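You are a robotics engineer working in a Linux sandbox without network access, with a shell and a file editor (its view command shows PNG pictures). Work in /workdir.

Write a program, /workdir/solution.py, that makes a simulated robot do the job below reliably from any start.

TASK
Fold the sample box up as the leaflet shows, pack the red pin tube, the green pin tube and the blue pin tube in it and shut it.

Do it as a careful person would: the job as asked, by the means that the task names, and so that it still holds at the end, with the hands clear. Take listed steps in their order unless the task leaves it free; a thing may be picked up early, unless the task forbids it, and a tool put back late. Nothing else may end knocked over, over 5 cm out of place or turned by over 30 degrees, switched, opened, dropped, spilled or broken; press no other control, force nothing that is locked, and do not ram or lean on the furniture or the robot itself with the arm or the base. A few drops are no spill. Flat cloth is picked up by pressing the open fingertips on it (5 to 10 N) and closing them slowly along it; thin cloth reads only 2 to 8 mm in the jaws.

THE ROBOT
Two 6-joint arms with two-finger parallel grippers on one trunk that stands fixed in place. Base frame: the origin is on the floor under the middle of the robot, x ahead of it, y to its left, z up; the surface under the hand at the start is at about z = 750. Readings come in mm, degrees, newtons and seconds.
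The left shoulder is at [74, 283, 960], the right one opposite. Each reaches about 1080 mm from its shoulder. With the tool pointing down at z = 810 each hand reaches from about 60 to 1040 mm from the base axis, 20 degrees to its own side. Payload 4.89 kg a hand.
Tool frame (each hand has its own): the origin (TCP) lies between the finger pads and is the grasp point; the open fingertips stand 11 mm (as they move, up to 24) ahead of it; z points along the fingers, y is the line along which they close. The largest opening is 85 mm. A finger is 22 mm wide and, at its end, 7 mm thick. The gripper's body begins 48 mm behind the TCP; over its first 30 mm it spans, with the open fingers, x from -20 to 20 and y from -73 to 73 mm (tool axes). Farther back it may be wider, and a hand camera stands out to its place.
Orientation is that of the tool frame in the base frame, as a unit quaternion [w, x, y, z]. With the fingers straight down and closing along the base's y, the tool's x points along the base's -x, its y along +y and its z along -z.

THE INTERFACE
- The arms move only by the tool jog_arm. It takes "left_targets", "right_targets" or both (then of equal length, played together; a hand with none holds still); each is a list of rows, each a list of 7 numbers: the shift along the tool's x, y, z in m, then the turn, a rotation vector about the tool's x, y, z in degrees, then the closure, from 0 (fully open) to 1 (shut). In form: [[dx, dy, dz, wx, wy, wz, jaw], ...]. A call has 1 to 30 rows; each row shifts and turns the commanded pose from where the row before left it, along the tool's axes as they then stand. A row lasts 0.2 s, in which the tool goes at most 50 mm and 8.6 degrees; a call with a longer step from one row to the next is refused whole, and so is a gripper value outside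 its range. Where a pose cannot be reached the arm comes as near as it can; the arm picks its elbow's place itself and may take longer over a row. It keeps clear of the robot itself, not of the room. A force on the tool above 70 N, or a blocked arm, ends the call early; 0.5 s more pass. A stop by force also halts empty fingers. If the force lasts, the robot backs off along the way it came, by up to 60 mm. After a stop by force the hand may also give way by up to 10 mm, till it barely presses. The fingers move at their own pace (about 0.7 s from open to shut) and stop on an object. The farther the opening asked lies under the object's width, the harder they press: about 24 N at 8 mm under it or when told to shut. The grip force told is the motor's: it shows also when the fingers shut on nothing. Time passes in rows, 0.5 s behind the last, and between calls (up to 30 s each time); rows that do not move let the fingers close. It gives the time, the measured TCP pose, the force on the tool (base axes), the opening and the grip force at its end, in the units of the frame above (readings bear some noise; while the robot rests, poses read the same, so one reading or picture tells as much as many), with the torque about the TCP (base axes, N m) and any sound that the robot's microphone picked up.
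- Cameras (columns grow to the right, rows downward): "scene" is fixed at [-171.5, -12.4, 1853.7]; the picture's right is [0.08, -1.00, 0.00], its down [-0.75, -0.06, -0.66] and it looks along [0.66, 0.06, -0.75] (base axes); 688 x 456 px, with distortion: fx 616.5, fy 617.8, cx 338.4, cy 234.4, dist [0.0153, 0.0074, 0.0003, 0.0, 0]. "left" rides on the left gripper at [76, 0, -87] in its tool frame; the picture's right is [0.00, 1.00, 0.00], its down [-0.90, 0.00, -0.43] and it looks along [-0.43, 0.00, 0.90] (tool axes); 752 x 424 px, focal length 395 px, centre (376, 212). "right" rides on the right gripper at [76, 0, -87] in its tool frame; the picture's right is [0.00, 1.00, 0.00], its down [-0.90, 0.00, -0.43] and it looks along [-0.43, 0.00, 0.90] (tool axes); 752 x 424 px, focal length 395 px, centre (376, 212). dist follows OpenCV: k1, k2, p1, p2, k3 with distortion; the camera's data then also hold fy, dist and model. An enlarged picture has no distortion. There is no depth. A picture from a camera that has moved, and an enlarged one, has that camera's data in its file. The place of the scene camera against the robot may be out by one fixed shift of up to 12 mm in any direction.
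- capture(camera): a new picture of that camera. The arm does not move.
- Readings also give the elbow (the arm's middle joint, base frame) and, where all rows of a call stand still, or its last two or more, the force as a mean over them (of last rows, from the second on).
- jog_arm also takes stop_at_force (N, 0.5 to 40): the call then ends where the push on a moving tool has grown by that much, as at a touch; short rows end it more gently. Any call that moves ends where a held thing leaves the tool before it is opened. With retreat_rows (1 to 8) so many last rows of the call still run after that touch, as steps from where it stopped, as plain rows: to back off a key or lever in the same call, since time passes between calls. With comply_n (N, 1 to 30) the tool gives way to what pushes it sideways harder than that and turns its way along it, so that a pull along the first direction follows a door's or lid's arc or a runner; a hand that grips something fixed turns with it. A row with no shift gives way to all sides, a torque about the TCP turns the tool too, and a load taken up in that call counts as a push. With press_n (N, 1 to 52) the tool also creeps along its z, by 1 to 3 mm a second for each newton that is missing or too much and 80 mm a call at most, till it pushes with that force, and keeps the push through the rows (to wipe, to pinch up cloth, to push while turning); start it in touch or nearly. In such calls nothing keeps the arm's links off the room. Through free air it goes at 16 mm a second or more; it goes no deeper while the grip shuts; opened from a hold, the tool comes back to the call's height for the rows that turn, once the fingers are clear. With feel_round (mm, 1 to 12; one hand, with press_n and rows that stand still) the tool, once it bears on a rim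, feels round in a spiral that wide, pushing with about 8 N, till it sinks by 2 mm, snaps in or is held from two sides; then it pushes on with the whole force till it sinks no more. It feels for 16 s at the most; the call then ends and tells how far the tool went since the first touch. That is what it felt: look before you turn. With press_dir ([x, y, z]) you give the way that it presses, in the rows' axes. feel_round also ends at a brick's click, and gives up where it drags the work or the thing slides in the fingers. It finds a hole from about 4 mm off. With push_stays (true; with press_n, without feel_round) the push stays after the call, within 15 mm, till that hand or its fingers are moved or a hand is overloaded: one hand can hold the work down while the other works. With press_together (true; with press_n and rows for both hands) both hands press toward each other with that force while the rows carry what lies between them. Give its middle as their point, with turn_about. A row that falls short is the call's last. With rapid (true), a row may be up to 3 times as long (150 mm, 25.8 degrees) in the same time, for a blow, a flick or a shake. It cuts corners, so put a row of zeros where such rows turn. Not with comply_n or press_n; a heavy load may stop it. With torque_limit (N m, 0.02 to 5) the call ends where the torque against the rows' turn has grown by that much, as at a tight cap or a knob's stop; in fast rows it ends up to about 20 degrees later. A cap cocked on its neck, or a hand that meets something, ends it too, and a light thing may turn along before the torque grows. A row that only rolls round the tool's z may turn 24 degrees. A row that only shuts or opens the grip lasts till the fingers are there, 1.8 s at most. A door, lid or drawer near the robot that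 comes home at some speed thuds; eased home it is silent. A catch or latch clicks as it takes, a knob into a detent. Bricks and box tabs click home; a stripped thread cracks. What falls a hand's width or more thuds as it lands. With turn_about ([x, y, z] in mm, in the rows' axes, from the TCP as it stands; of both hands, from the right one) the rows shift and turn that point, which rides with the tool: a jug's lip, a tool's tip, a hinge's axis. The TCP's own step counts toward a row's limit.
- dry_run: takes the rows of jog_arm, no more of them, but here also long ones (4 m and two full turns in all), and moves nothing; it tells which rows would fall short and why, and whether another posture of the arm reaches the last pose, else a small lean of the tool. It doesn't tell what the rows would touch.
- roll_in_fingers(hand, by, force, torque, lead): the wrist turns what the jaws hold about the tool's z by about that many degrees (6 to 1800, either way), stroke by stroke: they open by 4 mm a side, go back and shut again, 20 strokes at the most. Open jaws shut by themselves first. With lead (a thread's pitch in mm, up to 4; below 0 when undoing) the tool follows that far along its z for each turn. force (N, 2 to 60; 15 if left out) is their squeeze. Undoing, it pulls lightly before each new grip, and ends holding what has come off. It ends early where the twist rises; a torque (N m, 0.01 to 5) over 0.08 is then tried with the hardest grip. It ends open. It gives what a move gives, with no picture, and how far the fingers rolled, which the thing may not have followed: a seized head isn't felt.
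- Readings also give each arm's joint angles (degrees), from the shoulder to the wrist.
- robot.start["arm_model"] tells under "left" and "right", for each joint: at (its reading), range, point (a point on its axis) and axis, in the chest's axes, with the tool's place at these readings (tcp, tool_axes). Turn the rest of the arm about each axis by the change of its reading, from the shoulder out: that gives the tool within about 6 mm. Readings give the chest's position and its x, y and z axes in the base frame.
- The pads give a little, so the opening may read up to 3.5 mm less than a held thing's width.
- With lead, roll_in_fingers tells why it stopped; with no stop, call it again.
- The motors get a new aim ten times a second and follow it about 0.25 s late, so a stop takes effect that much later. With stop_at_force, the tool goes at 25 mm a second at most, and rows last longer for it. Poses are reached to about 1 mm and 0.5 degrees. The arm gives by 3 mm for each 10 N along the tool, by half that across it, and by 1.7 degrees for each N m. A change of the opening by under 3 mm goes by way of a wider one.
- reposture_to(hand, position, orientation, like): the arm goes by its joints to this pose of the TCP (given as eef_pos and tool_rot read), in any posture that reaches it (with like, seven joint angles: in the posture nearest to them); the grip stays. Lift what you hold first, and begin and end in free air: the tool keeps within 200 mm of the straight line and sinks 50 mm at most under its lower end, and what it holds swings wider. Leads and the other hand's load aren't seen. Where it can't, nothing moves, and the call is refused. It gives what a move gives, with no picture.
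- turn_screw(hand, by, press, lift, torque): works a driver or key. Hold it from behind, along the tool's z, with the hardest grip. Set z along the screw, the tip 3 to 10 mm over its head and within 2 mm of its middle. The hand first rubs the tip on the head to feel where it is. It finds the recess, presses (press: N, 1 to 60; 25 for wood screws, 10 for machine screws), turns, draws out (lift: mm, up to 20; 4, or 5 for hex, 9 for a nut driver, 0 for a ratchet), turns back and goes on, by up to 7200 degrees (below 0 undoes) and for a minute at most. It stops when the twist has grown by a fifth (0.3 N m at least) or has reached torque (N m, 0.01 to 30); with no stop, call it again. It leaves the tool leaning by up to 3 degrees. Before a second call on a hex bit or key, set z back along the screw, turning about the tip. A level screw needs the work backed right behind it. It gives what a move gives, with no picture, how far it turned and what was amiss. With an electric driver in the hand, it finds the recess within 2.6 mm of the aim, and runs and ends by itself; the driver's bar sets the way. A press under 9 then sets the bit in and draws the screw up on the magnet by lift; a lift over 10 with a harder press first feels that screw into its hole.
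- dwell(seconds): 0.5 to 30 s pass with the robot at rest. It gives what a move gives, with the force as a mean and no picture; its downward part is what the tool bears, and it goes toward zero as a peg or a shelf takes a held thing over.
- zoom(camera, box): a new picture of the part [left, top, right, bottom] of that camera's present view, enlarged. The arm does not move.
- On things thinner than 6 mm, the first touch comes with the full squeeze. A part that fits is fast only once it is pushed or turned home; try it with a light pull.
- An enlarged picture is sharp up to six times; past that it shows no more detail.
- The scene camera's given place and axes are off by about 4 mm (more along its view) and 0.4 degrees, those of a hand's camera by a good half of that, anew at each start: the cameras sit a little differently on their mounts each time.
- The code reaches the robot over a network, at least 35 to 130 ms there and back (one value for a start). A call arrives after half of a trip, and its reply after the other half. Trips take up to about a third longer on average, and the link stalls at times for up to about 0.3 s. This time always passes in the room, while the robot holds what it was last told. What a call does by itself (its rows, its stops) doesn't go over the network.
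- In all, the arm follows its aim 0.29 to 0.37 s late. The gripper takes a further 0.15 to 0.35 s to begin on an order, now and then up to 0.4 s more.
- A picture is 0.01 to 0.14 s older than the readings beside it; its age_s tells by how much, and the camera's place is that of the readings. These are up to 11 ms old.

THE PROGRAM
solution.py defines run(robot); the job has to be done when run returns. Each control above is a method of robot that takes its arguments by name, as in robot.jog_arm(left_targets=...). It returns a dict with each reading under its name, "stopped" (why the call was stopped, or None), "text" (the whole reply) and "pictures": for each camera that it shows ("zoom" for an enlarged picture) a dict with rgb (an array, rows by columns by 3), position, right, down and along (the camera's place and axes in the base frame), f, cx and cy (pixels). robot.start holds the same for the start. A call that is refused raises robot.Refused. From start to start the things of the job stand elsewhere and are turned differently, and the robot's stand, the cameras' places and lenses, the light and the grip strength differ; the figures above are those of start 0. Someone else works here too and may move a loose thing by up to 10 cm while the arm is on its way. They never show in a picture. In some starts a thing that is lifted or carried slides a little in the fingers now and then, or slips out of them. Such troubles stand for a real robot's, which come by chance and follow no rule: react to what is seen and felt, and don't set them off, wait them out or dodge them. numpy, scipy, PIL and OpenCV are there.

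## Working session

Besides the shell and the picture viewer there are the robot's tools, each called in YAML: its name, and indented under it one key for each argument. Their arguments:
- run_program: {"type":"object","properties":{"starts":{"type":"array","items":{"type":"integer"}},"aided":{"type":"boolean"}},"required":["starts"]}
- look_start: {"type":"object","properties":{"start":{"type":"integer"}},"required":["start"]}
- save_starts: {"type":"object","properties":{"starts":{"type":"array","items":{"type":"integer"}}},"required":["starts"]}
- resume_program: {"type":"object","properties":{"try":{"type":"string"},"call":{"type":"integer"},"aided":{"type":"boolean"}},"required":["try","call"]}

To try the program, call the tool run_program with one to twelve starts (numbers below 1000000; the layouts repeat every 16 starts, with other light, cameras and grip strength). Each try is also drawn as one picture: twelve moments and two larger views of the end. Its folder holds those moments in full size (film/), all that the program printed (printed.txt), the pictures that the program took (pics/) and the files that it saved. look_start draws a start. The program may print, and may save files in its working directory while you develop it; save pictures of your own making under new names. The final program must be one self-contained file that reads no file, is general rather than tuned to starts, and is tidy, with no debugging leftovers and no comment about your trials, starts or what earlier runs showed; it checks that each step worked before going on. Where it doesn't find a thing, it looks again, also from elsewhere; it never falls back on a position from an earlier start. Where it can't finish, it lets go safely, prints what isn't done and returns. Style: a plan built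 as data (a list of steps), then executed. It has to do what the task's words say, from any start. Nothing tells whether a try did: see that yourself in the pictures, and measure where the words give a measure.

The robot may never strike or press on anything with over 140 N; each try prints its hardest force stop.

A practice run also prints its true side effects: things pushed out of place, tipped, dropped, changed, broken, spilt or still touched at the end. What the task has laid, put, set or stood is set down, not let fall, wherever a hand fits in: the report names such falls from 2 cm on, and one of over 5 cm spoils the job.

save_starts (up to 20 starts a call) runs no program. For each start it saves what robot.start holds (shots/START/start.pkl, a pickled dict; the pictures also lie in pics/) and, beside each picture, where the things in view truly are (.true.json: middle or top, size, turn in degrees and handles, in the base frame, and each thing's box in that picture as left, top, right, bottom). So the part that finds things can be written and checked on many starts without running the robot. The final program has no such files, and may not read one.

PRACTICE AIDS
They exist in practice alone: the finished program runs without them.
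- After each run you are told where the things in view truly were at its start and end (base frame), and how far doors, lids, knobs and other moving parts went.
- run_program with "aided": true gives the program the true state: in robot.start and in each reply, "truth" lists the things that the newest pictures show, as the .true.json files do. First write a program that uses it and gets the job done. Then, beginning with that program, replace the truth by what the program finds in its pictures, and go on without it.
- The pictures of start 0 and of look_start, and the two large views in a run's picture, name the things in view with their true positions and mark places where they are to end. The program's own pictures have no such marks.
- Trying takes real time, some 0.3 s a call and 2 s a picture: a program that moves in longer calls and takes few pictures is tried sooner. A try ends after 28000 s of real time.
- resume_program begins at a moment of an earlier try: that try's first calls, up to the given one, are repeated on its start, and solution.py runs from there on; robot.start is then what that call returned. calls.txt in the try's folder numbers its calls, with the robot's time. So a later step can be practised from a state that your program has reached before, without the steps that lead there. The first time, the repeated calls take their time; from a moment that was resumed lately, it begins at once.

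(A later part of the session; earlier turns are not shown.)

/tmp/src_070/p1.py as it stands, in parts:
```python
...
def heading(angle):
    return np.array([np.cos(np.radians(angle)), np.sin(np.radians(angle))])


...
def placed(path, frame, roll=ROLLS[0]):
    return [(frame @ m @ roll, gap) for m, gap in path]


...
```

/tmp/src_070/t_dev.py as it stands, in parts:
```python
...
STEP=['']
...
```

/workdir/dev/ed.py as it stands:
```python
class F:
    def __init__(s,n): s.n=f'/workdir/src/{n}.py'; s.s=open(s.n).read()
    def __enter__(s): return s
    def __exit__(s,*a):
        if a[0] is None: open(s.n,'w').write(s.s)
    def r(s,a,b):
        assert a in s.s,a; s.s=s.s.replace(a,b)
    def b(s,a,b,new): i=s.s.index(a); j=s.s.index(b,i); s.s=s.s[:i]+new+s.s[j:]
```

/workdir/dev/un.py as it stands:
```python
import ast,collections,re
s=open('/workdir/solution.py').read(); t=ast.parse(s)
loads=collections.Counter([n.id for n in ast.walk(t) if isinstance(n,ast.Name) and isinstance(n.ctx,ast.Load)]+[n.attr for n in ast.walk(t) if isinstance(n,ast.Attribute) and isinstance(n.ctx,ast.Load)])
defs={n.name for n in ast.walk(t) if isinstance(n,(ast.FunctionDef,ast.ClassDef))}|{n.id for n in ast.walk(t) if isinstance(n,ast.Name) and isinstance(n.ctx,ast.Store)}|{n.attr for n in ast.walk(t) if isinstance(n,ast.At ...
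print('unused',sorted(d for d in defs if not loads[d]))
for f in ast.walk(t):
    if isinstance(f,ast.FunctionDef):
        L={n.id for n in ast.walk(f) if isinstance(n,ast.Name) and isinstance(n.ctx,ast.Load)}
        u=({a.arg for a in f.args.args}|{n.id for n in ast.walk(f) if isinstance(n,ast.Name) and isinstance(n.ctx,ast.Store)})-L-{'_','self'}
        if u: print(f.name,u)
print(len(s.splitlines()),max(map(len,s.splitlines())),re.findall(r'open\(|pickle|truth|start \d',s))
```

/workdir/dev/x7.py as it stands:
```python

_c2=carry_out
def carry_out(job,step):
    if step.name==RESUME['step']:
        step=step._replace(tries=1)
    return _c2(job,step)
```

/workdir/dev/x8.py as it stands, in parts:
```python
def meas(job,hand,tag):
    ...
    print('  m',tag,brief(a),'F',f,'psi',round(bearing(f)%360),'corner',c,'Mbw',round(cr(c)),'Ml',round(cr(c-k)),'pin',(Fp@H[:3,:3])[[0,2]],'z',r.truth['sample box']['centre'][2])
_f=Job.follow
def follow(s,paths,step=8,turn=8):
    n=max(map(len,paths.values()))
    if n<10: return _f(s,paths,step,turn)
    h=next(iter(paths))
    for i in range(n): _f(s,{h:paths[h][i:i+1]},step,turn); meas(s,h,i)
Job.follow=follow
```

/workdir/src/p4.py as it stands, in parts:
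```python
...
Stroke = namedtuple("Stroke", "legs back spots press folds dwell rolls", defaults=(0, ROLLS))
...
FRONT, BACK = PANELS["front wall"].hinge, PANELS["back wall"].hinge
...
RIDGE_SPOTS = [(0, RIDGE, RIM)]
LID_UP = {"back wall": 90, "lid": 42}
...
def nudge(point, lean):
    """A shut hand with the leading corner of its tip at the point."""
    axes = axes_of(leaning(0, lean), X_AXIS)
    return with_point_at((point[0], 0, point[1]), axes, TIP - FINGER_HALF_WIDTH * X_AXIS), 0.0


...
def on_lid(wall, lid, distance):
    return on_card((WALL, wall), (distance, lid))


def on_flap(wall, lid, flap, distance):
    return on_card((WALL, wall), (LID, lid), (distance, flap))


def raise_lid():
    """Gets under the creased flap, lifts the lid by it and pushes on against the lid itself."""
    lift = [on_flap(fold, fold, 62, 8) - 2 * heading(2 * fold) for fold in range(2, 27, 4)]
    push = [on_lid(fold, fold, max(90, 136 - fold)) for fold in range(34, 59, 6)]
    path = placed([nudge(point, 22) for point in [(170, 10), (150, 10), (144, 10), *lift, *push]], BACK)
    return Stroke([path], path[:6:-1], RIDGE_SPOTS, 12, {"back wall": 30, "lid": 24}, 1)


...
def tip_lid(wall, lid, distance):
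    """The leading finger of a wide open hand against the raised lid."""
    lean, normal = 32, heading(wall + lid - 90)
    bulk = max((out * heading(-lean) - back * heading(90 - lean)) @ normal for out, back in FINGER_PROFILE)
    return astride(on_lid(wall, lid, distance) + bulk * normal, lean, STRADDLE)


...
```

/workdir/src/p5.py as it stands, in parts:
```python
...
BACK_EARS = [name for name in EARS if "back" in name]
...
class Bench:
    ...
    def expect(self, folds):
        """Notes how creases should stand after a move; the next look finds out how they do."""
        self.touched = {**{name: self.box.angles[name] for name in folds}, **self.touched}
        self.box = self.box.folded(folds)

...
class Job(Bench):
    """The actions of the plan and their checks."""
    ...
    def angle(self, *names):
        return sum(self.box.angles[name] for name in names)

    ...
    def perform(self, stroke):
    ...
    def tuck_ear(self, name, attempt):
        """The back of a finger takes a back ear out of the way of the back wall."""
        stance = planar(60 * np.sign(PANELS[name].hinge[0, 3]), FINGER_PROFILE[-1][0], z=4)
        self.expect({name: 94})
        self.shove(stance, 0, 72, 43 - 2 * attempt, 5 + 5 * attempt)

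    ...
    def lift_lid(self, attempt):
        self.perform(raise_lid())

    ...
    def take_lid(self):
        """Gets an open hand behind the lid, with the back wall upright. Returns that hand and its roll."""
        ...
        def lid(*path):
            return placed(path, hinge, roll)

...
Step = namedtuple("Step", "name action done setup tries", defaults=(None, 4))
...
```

```bash
cd /workdir/dev; grep -v ^done ../runs/075_start3201/log.txt | cut -c1-200
```

```text
## 717 raise the lid
   cast 50 left [ -0. -53.  42.] lean -160 15
  m 0 F58 F [0.3 0.1] psi 19 corner [169.9   9.8] Mbw 14 Ml 11 pin [  2.6 -25.6] z 751.0
  m 1 F61 F [-0.1  0.1] psi 128 corner [150.1  10. ] Mbw 16 Ml 12 pin [  2.5 -25. ] z 751.0
  m 2 F66 F [-4.1  0.1] psi 179 corner [145.2  10.3] Mbw 57 Ml 50 pin [  2.4 -24.6] z 751.0
  m 3 L2 F66 BW3 F [-2.5 -0.1] psi 182 corner [144.9  16.5] Mbw 26 Ml 25 pin [  2.2 -23.9] z 751.0
  m 4 L6 F66 BW8 F [-2.8  0.1] psi 178 corner [141.9  33.4] Mbw 109 Ml 91 pin [  2.1 -24.6] z 751.0
  m 5 L10 F66 BW12 F [-3.2 -0.4] psi 187 corner [136.2  51.1] Mbw 107 Ml 98 pin [  2.5 -25. ] z 751.0
  m 6 L14 F66 BW16 F [-3.5 -0.2] psi 183 corner [129.1  66.3] Mbw 205 Ml 176 pin [  2.8 -25.4] z 751.0
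  m 7 L19 F66 BW18 F [-3.7 -0.1] psi 182 corner [119.8  80.7] Mbw 284 Ml 244 pin [  2.7 -24.5] z 751.0
  m 8 L23 F66 BW22 F [-3.3 -0.9] psi 195 corner [108.1  94.5] Mbw 212 Ml 197 pin [  3.  -24.1] z 751.0
  m 9 L29 F66 BW24 F [-2.5 -0.4] psi 189 corner [ 95.7 105.4] Mbw 229 Ml 202 pin [  3.2 -24.3] z 751.0
  m 10 L45 F66 BW22 F [-1.6 -2.3] psi 236 corner [ 72.  116.6] Mbw 18 Ml 77 pin [  2.5 -24.2] z 751.0
  m 11 BW20 L61 F66 F [-1.3 -1.3] psi 226 corner [ 48.1 120.8] Mbw 89 Ml 120 pin [  2.8 -24.7] z 751.0
  m 12 BW16 L77 F64 F [-1.2 -1.7] psi 234 corner [ 25.2 119. ] Mbw 102 Ml 152 pin [  2.5 -24.5] z 751.0
  m 13 BW17 L85 F60 F [-0.4 -1.1] psi 249 corner [  3.4 119.4] Mbw 47 Ml 83 pin [  1.2 -25. ] z 751.0
  m 14 BW21 L91 F60 F [-2.2 -3.3] psi 236 corner [-17.  117.4] Mbw 320 Ml 408 pin [  2.3 -24.8] z 751.0
   look 798 t1569 True [592.6  54.9 -45.8] FW93 WT76 IW98 BW4 L52 F59 RS92 RFE82 RBE94 RW91 LS90 LFE84 LBE89 LW92 cpu11.1
      err [ 0.6 -1.1  0.2] WT85(-9) IW94(+4)
## 798 stand the back wall up
   cast 42 left [ -0. -53.  44.] lean -120 40
  m 0 BW7 L44 F58 F [ 0.6 -0.4] psi 324 corner [130.1  23. ] Mbw -65 Ml -47 pin [  0.5 -21.9] z 751.0
  m 1 BW7 L44 F58 F [ 0.5 -0.9] psi 299 corner [54. 21.] Mbw -59 Ml -22 pin [  0.4 -22. ] z 751.0
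  m 2 BW11 L48 F58 F [-0.3 -0.1] psi 199 corner [50.9 27.7] Mbw 3 Ml 5 pin [  0.8 -21.3] z 751.0
  m 3 BW15 L56 F58 F [-0.9  1.5] psi 120 corner [46.7 34.2] Mbw 99 Ml 35 pin [  0.1 -21.8] z 751.0
  m 4 BW18 L64 F58 F [-1.4  1.2] psi 140 corner [41.5 40.2] Mbw 107 Ml 46 pin [  0.2 -21.9] z 751.0
  m 5 BW20 L72 F58 F [-2.   0.6] psi 163 corner [35.7 44.9] Mbw 110 Ml 62 pin [ -0.2 -21.5] z 751.0
  m 6 BW22 L79 F58 F [-3.   0.8] psi 165 corner [30.1 49. ] Mbw 173 Ml 100 pin [ -0.6 -22.2] z 751.0
  m 7 BW22 L88 F58 F [-3.   0.4] psi 172 corner [23.  52.8] Mbw 166 Ml 108 pin [  0.2 -23.1] z 751.0
  m 8 BW29 L86 F58 F [-6.6 -1.9] psi 196 corner [17.3 55.7] Mbw 333 Ml 273 pin [  0.6 -22.1] z 751.0
  m 9 BW37 L83 F58 F [-7.8 -5.9] psi 217 corner [11.6 58.5] Mbw 390 Ml 393 pin [  0.7 -22.7] z 751.0
  m 10 BW46 L80 F58 F [-9.1 -9.1] psi 225 corner [ 4.4 61.1] Mbw 516 Ml 515 pin [  2.6 -22.7] z 751.0
  m 11 BW53 L82 F58 F [-6.  -8.9] psi 236 corner [-4.5 60.1] Mbw 400 Ml 430 pin [  2.5 -21.6] z 751.0
  m 12 BW57 L82 F58 F [-10.1 -14.4] psi 235 corner [-8.4 60. ] Mbw 726 Ml 715 pin [  2. -22.] z 751.0
   look 881 t1730 True [592.4  53.5 -46.1] FW93 WT76 IW98 BW24 L58 F59 RS90 RFE82 RBE94 RW92 LS91 LFE84 LBE88 LW92 cpu13.7
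      err [ 1.4 -1.5 -0.1] WT85(-9) IW94(+4) BW30(-6) L52(+6)
   cast 42 left [  0. -53.  44.] lean -120 40
  m 0 BW30 L52 F58 F [0.  0.1] psi 84 corner [129.4  23.1] Mbw 13 Ml 10 pin [  0.7 -22. ] z 751.0
  m 1 BW30 L52 F58 F [-0.  -0.6] psi 269 corner [53.8 21.4] Mbw -32 Ml -12 pin [  0.4 -22.5] z 751.0
  m 2 BW30 L52 F58 F [-0.4  0.1] psi 164 corner [50.  28.1] Mbw 15 Ml 5 pin [  0.4 -22.6] z 751.0
  m 3 BW30 L52 F58 F [-0.1 -0.3] psi 244 corner [46.6 34.9] Mbw -9 Ml -2 pin [  0.6 -21.2] z 751.0
  m 4 BW30 L52 F58 F [0.7 0. ] psi 0 corner [40.3 40.8] Mbw -29 Ml -15 pin [  0.6 -22.1] z 751.0
  m 5 BW34 L52 F58 F [-0.2 -0.3] psi 234 corner [35.  45.7] Mbw -1 Ml 4 pin [  1.2 -22.4] z 751.0
  m 6 BW40 L55 F58 F [-0.8  0.4] psi 153 corner [28.6 49.6] Mbw 50 Ml 19 pin [  1.1 -21.5] z 751.0
  m 7 BW46 L59 F58 F [-0.1  0.8] psi 100 corner [21.8 53.8] Mbw 25 Ml -1 pin [  0.4 -21.4] z 751.0
  m 8 BW50 L64 F58 F [-1.9 -0.4] psi 192 corner [14.9 55.7] Mbw 100 Ml 54 pin [  1.4 -22.1] z 751.0
  m 9 BW54 L69 F58 F [-1.8  0.4] psi 168 corner [ 8.2 57.1] Mbw 109 Ml 41 pin [  1.  -21.7] z 751.0
  m 10 BW62 L68 F58 F [-2.8 -0.7] psi 194 corner [ 0.4 58.5] Mbw 165 Ml 81 pin [  1.  -22.5] z 751.0
  m 11 BW69 L67 F58 F [-3.5 -2.6] psi 217 corner [-6.5 58.5] Mbw 221 Ml 133 pin [  1.6 -22.7] z 751.0
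  m 12 BW78 L66 F58 F [-3.6 -9.5] psi 249 corner [-13.2  58.9] Mbw 340 Ml 290 pin [  1.4 -21.6] z 751.0
   look 941 t1832 True [592.2  53.  -46.1] FW93 WT76 IW98 BW36 L63 F46 RS90 RFE82 RBE94 RW94 LS91 LFE84 LBE88 LW92 cpu10.2
      err [ 1.2 -2.  -0.1] WT86(-9) IW93(+4) BW44(-8) L52(+10) F58(-12)
```

```bash
cd /workdir/dev; cat > /tmp/e.py <<'E'
exec(open('ed.py').read())
with F('p4') as f:
    f.b('def raise_lid():','def tip_lid(','''def raise_lid():
    """Lifts the lid a little by its creased flap, then gets under the lid itself and stands the back wall up."""
    lift = [nudge(on_flap(fold, 0.9 * fold, 62, 8) - 2 * heading(2 * fold), 22) for fold in range(2, 35, 4)]
    bite = [nudge((x, 10), 22) for x in (170, 150, 144)] + lift + lift[-1:] * 8 + lift[:0:-2]
    push = [nudge(on_lid(*stage), 44) for stage in (*np.linspace((12, 10, 74), (90, 30, 82), 14), (90, 42, 82))]
    return Stroke([placed(bite, BACK), placed([nudge((125, 24), 40), *push], BACK)], placed(push[::-2], BACK),
                  RIDGE_SPOTS, 12, LID_UP, 4)


''')
    f.r('((40, 15, 85), (50, 22, 85), (60, 26, 72), (68, 30, 60), (80, 33, 64), (90, 36, 70))','((34, 12, 76), (48, 20, 72), (62, 26, 70), (75, 30, 70), (85, 33, 70), (90, 36, 70))')
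    f.r('''    """In the end the finger drags outward along the lid, which pulls the back wall upright."""
''','')
with F('p5') as f:
    f.b('    def lift_lid(self','    def take_lid(','''    def lift_lid(self, attempt):
        """An ear that reaches over the back wall holds it down, so the ears are pushed in before another attempt."""
        if attempt and self.angle("back wall") < 12:
            for name in BACK_EARS:
                self.tuck_ear(name, attempt)
        self.perform(raise_lid())
        self.expect({"back wall": 48, "lid": 19})

    def is_raised(self):
        """The back wall has given way, and a hand can get behind the lid."""
        return self.angle("back wall") >= 28 and self.angle("back wall", "lid") >= 55

''')
    f.b('''        Step("raise the lid"''','''        Step("shut the lid''','''        Step("raise the back wall and the lid", job.lift_lid, job.is_raised, lid),
''')
E
python3 /tmp/e.py
python3 - <<'E'
s=open('x8.py').read(); s=s[:s.index('_f=Job.follow')]
open('x9.py','w').write(s+'''_f=Job.follow
def follow(s,paths,step=8,turn=8):
    _f(s,paths,step,turn)
    if STEP[0].startswith(('raise the','shut')) and max(map(len,paths.values()))>2: meas(s,next(iter(paths)),s.robot.n)
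Job.follow=follow
''')
E
./mk "resume=070_start3201:raise the" extra=x9.py
```

```text
070_start3201 call 716 raise the back wall and the lid
```

resume_program:
  try: "070_start3201"
  call: 716
  aided: true

```text
start 3201: the program ran to its end; ended at 2026 s after 198 calls; force stops 0; side effects: none; picture: runs/076_start3201/film.png
truly, at the start (base frame, mm): sample box middle [801.0, 71.0, 751.0], turned -40.0 degrees; red pin tube middle [547.0, 14.0, 760.0], turned -136.0 degrees; sample box inside top [802.0, 72.0, 753.0], turned -40.0 degrees; green pin tube middle [614.0, -153.0, 760.0], turned 61.0 degrees; blue pin tube middle [589.0, -57.0, 760.0], turned -137.0 degrees; sample box left back ear middle [761.0, 203.0, 751.0], turned to 0.0 degrees (shut 90.0, open 0.0); sample box left side middle [712.0, 146.0, 751.0], turned to 0.0 degrees (shut 90.0, open 0.0); sample box left lid wing middle [817.0, 252.0, 751.0], turned to 0.0 degrees (shut 90.0, open 0.0); sample box left front ear middle [663.0, 87.0, 751.0], turned to 0.0 degrees (shut 90.0, open 0.0); sample box back wall middle [850.0, 128.0, 751.0], turned to -0.0 degrees (shut 90.0, open 0.0); sample box lid middle [895.0, 182.0, 751.0], turned to -0.0 degrees (shut 90.0, open 0.0); sample box front wall middle [751.0, 13.0, 751.0], turned to -0.0 degrees (shut 90.0, open 0.0); sample box lid flap middle [938.0, 232.0, 751.0], turned to 0.0 degrees (shut 90.0, open 0.0); sample box wall top middle [737.0, -4.0, 751.0], turned to -0.0 degrees (shut 90.0, open 0.0); sample box inner wall middle [723.0, -21.0, 751.0], turned to 0.0 degrees (shut 90.0, open 0.0); sample box right back ear middle [937.0, 53.0, 751.0], turned to 0.0 degrees (shut 90.0, open 0.0)
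truly, at the end (base frame, mm): sample box middle [591.0, 57.0, 751.0], turned -46.0 degrees; red pin tube middle [575.0, 40.0, 763.0], turned -46.0 degrees; sample box inside top [592.0, 58.0, 753.0], turned -46.0 degrees; green pin tube middle [588.0, 56.0, 763.0], turned 134.0 degrees; blue pin tube middle [604.0, 70.0, 763.0], turned 133.0 degrees; sample box left lid wing middle [632.0, 222.0, 782.0], turned to 92.8 degrees (shut 90.0, open 0.0); sample box left side middle [524.0, 127.0, 771.0], turned to 88.7 degrees (shut 90.0, open 0.0); sample box left back ear middle [577.0, 148.0, 771.0], turned to 90.9 degrees (shut 90.0, open 0.0)
truly, parts that move: sample box left back ear turns from 90 (shut) to 0 (open) degrees: 0 at the start, 0 to 120.7 on the way, 90.9 at the end; sample box left side turns from 90 (shut) to 0 (open) degrees: 0 at the start, 0 to 88.7 on the way, 88.7 at the end; sample box left lid wing turns from 90 (shut) to 0 (open) degrees: 0 at the start, 0 to 93 on the way, 92.8 at the end; sample box left front ear turns from 90 (shut) to 0 (open) degrees: 0 at the start, 0 to 0 on the way, 0 at the end; sample box back wall turns from 90 (shut) to 0 (open) degrees: -0 at the start, -0 to 34 on the way, 5.9 at the end; sample box lid turns from 90 (shut) to 0 (open) degrees: -0 at the start, -0 to 37.6 on the way, 8.8 at the end; sample box front wall turns from 90 (shut) to 0 (open) degrees: -0 at the start, -0 to 90.7 on the way, 89.2 at the end; sample box lid flap turns from 90 (shut) to 0 (open) degrees: 0 at the start, 0 to 82.8 on the way, 71 at the end
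```

```bash
cd /workdir/dev; grep -v ^done ../runs/076_start3201/log.txt | cut -c1-200
```

```text
## 717 raise the back wall and the lid
   cast 42 left [  0. -53.  44.] lean -120 40
  m 729 L12 F68 BW9 F [-2.5 -0.3] psi 187 corner [135.7  49.9] Mbw 87 Ml 83 pin [  2.1 -21.1] z 751.0
  m 734 BW6 L10 F [ 0.3 -0.2] psi 324 corner [-54.6 103. ] Mbw -18 Ml -9 pin [  2.1 -21. ] z 751.0
  m 738 BW2 L7 F64 F [ 0.1 -0.6] psi 283 corner [106.2  37.8] Mbw -69 Ml -46 pin [  0.6 -21.8] z 751.0
   look 749 t1546 True [592.4  55.  -45.9] FW93 WT76 IW98 BW3 L13 F60 RS92 RFE82 RBE94 RW98 LS90 LFE84 LBE89 LW94 cpu11.8
      err [ 1.4 -1.   0.1] WT85(-9) IW94(+4) F64(-4)
   cast 42 left [  0. -53.  44.] lean -120 40
  m 782 L10 F83 BW6 F [-2.2 -1.1] psi 207 corner [135.3  49.5] Mbw -41 Ml -7 pin [  1.8 -23.1] z 751.0
  m 787 BW6 L11 F [-0.3 -0.2] psi 215 corner [-54.3 103.9] Mbw 41 Ml 47 pin [ -0.1 -22.8] z 751.0
  m 791 L6 F67 F [0.1 0. ] psi 0 corner [106.6  36.3] Mbw -3 Ml -3 pin [  0.7 -22.5] z 751.0
   look 804 t1689 True [592.5  55.3 -45.9] FW93 WT76 IW98 L18 F60 RS88 RFE82 RBE96 RW92 LS92 LFE84 LBE86 LW95 cpu13.0
      err [ 1.5 -1.7  0.1] WT85(-9) IW94(+4) BW6(-7) L9(+10) F66(-6) LBE91(-4)
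   cast 42 left [ -0. -53.  44.] lean -120 40
  m 835 L14 F76 BW9 F [-2.6 -1. ] psi 201 corner [133.8  50.3] Mbw -5 Ml 17 pin [  1.2 -21.5] z 751.0
  m 840 BW6 L10 F [-0.1  0.8] psi 95 corner [-55.  103.2] Mbw -36 Ml -67 pin [  1.7 -21.7] z 751.0
  m 844 L7 F70 F [ 0.3 -0.4] psi 305 corner [104.4  36.8] Mbw -52 Ml -37 pin [  1.3 -21.5] z 751.0
   look 857 t1843 True [591.9  55.1 -46.2] FW93 WT76 IW98 BW8 L7 F70 RS90 RFE82 RBE96 RW96 LS90 LFE84 LBE90 LW94 cpu13.4
      err [ 0.9 -0.9 -0.2] WT85(-9) IW94(+4)
   cast 42 left [  0. -53.  44.] lean -120 40
  m 890 L16 F76 BW6 F [-3.  -1.2] psi 202 corner [134.7  47.7] Mbw -20 Ml 15 pin [  1.4 -21.3] z 751.0
  m 895 BW6 L9 F [1.1 0. ] psi 0 corner [-54.6 100.4] Mbw -115 Ml -111 pin [  3.2 -20.2] z 751.0
  m 899 L6 F72 F [0.3 0.1] psi 21 corner [105.1  35.7] Mbw 1 Ml -2 pin [  1.2 -20.6] z 751.0
   look 910 t2007 True [591.7  55.7 -46.4] FW93 WT76 IW98 L15 F68 RS90 RFE82 RBE97 RW90 LS90 LFE84 LBE88 LW96 cpu11.7
      err [ 0.7 -1.3 -0.4] WT85(-9) IW94(+4) BW6(-4) L9(+6)
not done: raise the back wall and the lid
not done: shut the lid with its wings and flap inside
```

```bash
cd /workdir/dev; cat > /tmp/e.py <<'E'
exec(open('ed.py').read())
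with F('p4') as f:
    f.b('def raise_lid():','def tip_lid(','''def raise_lid():
    """Lifts the lid a little by its creased flap, then gets under the lid itself and stands the back wall up."""
    arc = [on_flap(fold, 0.85 * fold, 62, 8) - 2 * heading(2 * fold) for fold in range(2, 43, 4)]
    lift = [nudge(point, 22) for point in [(170, 10), (150, 10), (144, 10), *arc] + arc[-1:] * 10]
    under = [nudge((120, 125), 22), nudge((158, 70), 22), nudge((150, 24), 22), nudge((120, 24), 44)]
    push = [nudge(on_lid(*stage), 44) for stage in (*np.linspace((12, 10, 70), (90, 30, 80), 14), (90, 42, 80))]
    return Stroke([placed(leg, BACK) for leg in (lift, under, push)], placed(push[::-2], BACK), RIDGE_SPOTS, 12,
                  LID_UP, 4)


''')
E
python3 /tmp/e.py; cat x7.py >> x9.py
./mk "resume=070_start3201:raise the" extra=x9.py
```

```text
070_start3201 call 716 raise the back wall and the lid
```

resume_program:
  try: "070_start3201"
  call: 716
  aided: true

```text
start 3201: the program ran to its end; ended at 1659 s after 84 calls; force stops 0; side effects: none; picture: runs/077_start3201/film.png
truly, at the start (base frame, mm): sample box middle [801.0, 71.0, 751.0], turned -40.0 degrees; red pin tube middle [547.0, 14.0, 760.0], turned -136.0 degrees; sample box inside top [802.0, 72.0, 753.0], turned -40.0 degrees; green pin tube middle [614.0, -153.0, 760.0], turned 61.0 degrees; blue pin tube middle [589.0, -57.0, 760.0], turned -137.0 degrees; sample box left back ear middle [761.0, 203.0, 751.0], turned to 0.0 degrees (shut 90.0, open 0.0); sample box left side middle [712.0, 146.0, 751.0], turned to 0.0 degrees (shut 90.0, open 0.0); sample box left lid wing middle [817.0, 252.0, 751.0], turned to 0.0 degrees (shut 90.0, open 0.0); sample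 box left front ear middle [663.0, 87.0, 751.0], turned to 0.0 degrees (shut 90.0, open 0.0); sample box back wall middle [850.0, 128.0, 751.0], turned to -0.0 degrees (shut 90.0, open 0.0); sample box lid middle [895.0, 182.0, 751.0], turned to -0.0 degrees (shut 90.0, open 0.0); sample box front wall middle [751.0, 13.0, 751.0], turned to -0.0 degrees (shut 90.0, open 0.0); sample box lid flap middle [938.0, 232.0, 751.0], turned to 0.0 degrees (shut 90.0, open 0.0); sample box wall top middle [737.0, -4.0, 751.0], turned to -0.0 degrees (shut 90.0, open 0.0); sample box inner wall middle [723.0, -21.0, 751.0], turned to 0.0 degrees (shut 90.0, open 0.0); sample box right back ear middle [937.0, 53.0, 751.0], turned to 0.0 degrees (shut 90.0, open 0.0)
truly, at the end (base frame, mm): sample box middle [589.0, 54.0, 751.0], turned -46.0 degrees; sample box inside top [591.0, 56.0, 753.0], turned -46.0 degrees; sample box left lid wing middle [529.0, 123.0, 777.0], turned to 92.9 degrees (shut 90.0, open 0.0); sample box left side middle [522.0, 124.0, 771.0], turned to 89.3 degrees (shut 90.0, open 0.0)
truly, parts that move: sample box left back ear turns from 90 (shut) to 0 (open) degrees: 0 at the start, 0 to 92.7 on the way, 89.2 at the end; sample box left side turns from 90 (shut) to 0 (open) degrees: 0 at the start, 0 to 89.3 on the way, 89.3 at the end; sample box left lid wing turns from 90 (shut) to 0 (open) degrees: 0 at the start, 0 to 93 on the way, 92.9 at the end; sample box left front ear turns from 90 (shut) to 0 (open) degrees: 0 at the start, 0 to 0 on the way, 0 at the end; sample box back wall turns from 90 (shut) to 0 (open) degrees: -0 at the start, -0 to 90.8 on the way, 86.6 at the end; sample box lid turns from 90 (shut) to 0 (open) degrees: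 -0 at the start, -0 to 92.4 on the way, 92.4 at the end; sample box front wall turns from 90 (shut) to 0 (open) degrees: -0 at the start, -0 to 90.7 on the way, 89.2 at the end; sample box lid flap turns from 90 (shut) to 0 (open) degrees: 0 at the start, 0 to 113.2 on the way, 86.6 at the end
```

```bash
cd /workdir/dev; grep -v ^done ../runs/077_start3201/log.txt | cut -c1-200
```

```text
## 717 raise the back wall and the lid
   cast 42 left [  0. -53.  44.] lean -120 40
  m 729 BW42 L35 F67 F [-1.4 -1.7] psi 230 corner [ 45.1 133.6] Mbw 112 Ml 125 pin [  1.1 -22. ] z 751.0
  m 732 BW17 L14 F59 F [1.1 0. ] psi 0 corner [119.8  26.2] Mbw -28 Ml -16 pin [  1.  -21.5] z 751.0
  m 736 BW91 L41 F58 F [-1.6 -1.7] psi 227 corner [-53.3 101.6] Mbw 251 Ml 190 pin [ -0.3 -22.4] z 751.0
  m 740 BW50 L21 F58 F [ 0.6 -0.6] psi 313 corner [102.2  35.4] Mbw -81 Ml -49 pin [  0.7 -22.5] z 751.0
   look 751 t1551 True [592.2  54.7 -45.9] FW93 WT76 IW98 BW46 L25 F54 RS92 RFE82 RBE94 RW92 LS90 LFE84 LBE89 LW92 cpu13.8
      err [ 1.2 -1.3  0.1] WT85(-9) IW94(+4) L21(+4)
## 751 shut the lid with its wings and flap inside
   cast 42 left [ -0. -53.  44.] lean -120 40
  m 760 BW91 L33 F58 F [-0.6 -1.5] psi 249 corner [-9.1 70.4] Mbw 54 Ml 33 pin [  0.6 -14.4] z 751.0
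  m 765 BW91 L65 F58 F [-1.  -1.4] psi 235 corner [-38.7  42.1] Mbw 96 Ml 58 pin [0.7 0.3] z 751.0
  m 771 BW87 L72 F113 F [ 4.5 -1.9] psi 337 corner [-116.5   50. ] Mbw -5 Ml 180 pin [-4.1  0.9] z 751.0
  m 774 BW87 L86 F91 F [-4.5 -4.6] psi 225 corner [-38.1  31.2] Mbw 316 Ml 153 pin [ 4.5 -0.7] z 751.0
   ! 777 stopped in row 4 (left hand): the held thing left the tool; the commanded pose is now the measured one [[0.3, 0.7, 0.3], [-0.1, -0.7, -0.2]]
   look 796 t1651 True [590.3  52.8 -45.7] FW93 WT76 IW98 BW87 L94 F87 RS92 RFE82 RBE94 RW92 LS90 LFE84 LBE89 LW92 cpu1.2
      err [ 1.3 -1.2  0.3] WT85(-9)
```

```bash
cd /workdir/dev; ./mk final; python3 un.py; time ./fk; ./mk
```

```text
unused ['_']
feel_table {'attempt'}
stand_front_wall {'attempt'}
bring {'attempt'}
pack {'attempt'}
1747 120 []
0 T-380 T40 T-520 L50 R35 L50 pr drag l [682 132 -50] R50 R45 L42 L19 L35 L50 R50 R50 <<fold up the inner wall [52 -2]>> R47 R32 ridge-88/21 pr pr pr drag l [591  31 -50] L46 R46 L42 L42 L42  | t1105 n371 cpu17
1 T-261 T40 T-401 L50 None-inf L50 pr pr drag l [690 123 -47] R50 R45 L42 L17 L35 L50 R50 R50 R47 R32 ridge-88/21 pr pr pr drag l [589  55 -47] L46 R45 L42 L42 L42  | t1116 n380 cpu22
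2 T-294 T154 T-459 L50 R50 L50 pr drag l [696 103 -15] L35 R40 L42 R18 L30 L50 R43 R50 R46 R30 ridge-88/21 pr pr pr drag l [698 -32   0] L46 L39 L42 L42 L42  | t1151 n388 cpu18
3 T-185 T-325 R50 L50 R50 pr pr drag l [635 193 -49] R50 R45 L42 L23 L35 L50 R50 R50 R47 R32 ridge-88/21 pr pr pl drag l [544 114 -49] L46 R46 L42 L42 L42  | t1109 n376 cpu20
4 T-312 T103 T-452 R50 None-inf pr R50 pr drag l [686 134 -46] R50 R45 L42 L16 L35 L50 R50 R50 R47 R32 ridge-88/21 pr pr pl drag l [613 -49 -46] L46 R46 L42 L42 L42  | t1152 n383 cpu25
5 T-233 T40 T-373 L50 R44 L50 R44 R45 L42 L17 L35 L50 R50 R50 R47 R32 ridge-88/21 pr pl pl drag l [575  60 -44] L46 R46 L42 L42 L42  | t1050 n349 cpu16
6 T-344 T154 T-484 L50 R50 L50 pr drag l [681 127 -45] R50 R45 L42 R15 L35 L50 R50 R50 R47 R32 ridge-88/21 pr pr pr drag l [607 -32 -45] L46 R46 L42 L42 L42  | t1130 n376 cpu16
7 T-289 T116 T-454 L50 R50 L50 pr pr drag l [687 120 -45] R50 R45 L42 R15 L35 L50 R50 R50 R47 R32 ridge-88/21 pr pr pr drag l [588  49 -45] L46 R45 L42 L42 L42  | t1143 n385 cpu15
8 T-302 T167 T-442 L44 None-inf L44 pr pr drag l [686 138 -47] R50 R45 L42 L17 L35 L50 R50 R50 R47 R32 ridge-88/21 pr pr pl drag l [606 -19 -47] L46 R46 L42 L42 L42  | t1137 n381 cpu19
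10 T-287 T40 T-427 None-inf L46 L46 pr pr drag l [691 124 -44] L50 R45 L42 R15 L35 L50 R50 R50 R47 R32 ridge-88/21 pr pr pr drag l [594  51 -44] L46 L43 L42 L42 L42  | t1144 n385 cpu21
11 T-317 T40 T-457 L50 L38 L50 drag l [631 186 -51] R50 R45 L42 L24 L35 L50 R50 R50 R47 R32 ridge-88/21 pr pr pr drag l [538 111 -51] L46 R46 L42 L42 L42  | t1068 n357 cpu16
12 T-323 T39 T-463 R50 None-inf R50 pr pr pr drag l [635  11 -43] R50 R45 L42 R18 L35 L50 R50 R50 R47 R32 ridge-88/21 pr pr pr drag l [ 631 -110  -43] L46 R46 L42 L42 L42  | t1155 n396 cpu25
13 T-321 T39 T-461 L50 None-inf L50 pr drag l [669 144 -45] R50 R45 L42 L17 L35 L50 R50 R50 R47 R32 ridge-88/21 pr pr pr drag l [584  59 -45] L46 R44 L42 L42 L42  | t1099 n371 cpu20
14 T-319 T154 T-459 L50 R50 L50 pr drag l [668 126 -15] L41 R44 L42 R18 L33 L50 R46 R50 R47 R31 ridge-88/21 pr pr pr drag l [675 -24   2] L46 L39 L42 L42 L42  | t1148 n390 cpu19
15 T-314 T103 T-454 None-inf R50 R50 pr drag l [687 110 315] L50 R45 L42 R15 L35 L50 R50 R50 R47 R32 ridge-88/21 pr pr pr drag l [595 -11 315] L46 R46 L42 L42 L42  | t1115 n372 cpu15
real	2m29.045s
user	4m42.822s
sys	0m0.201s
```

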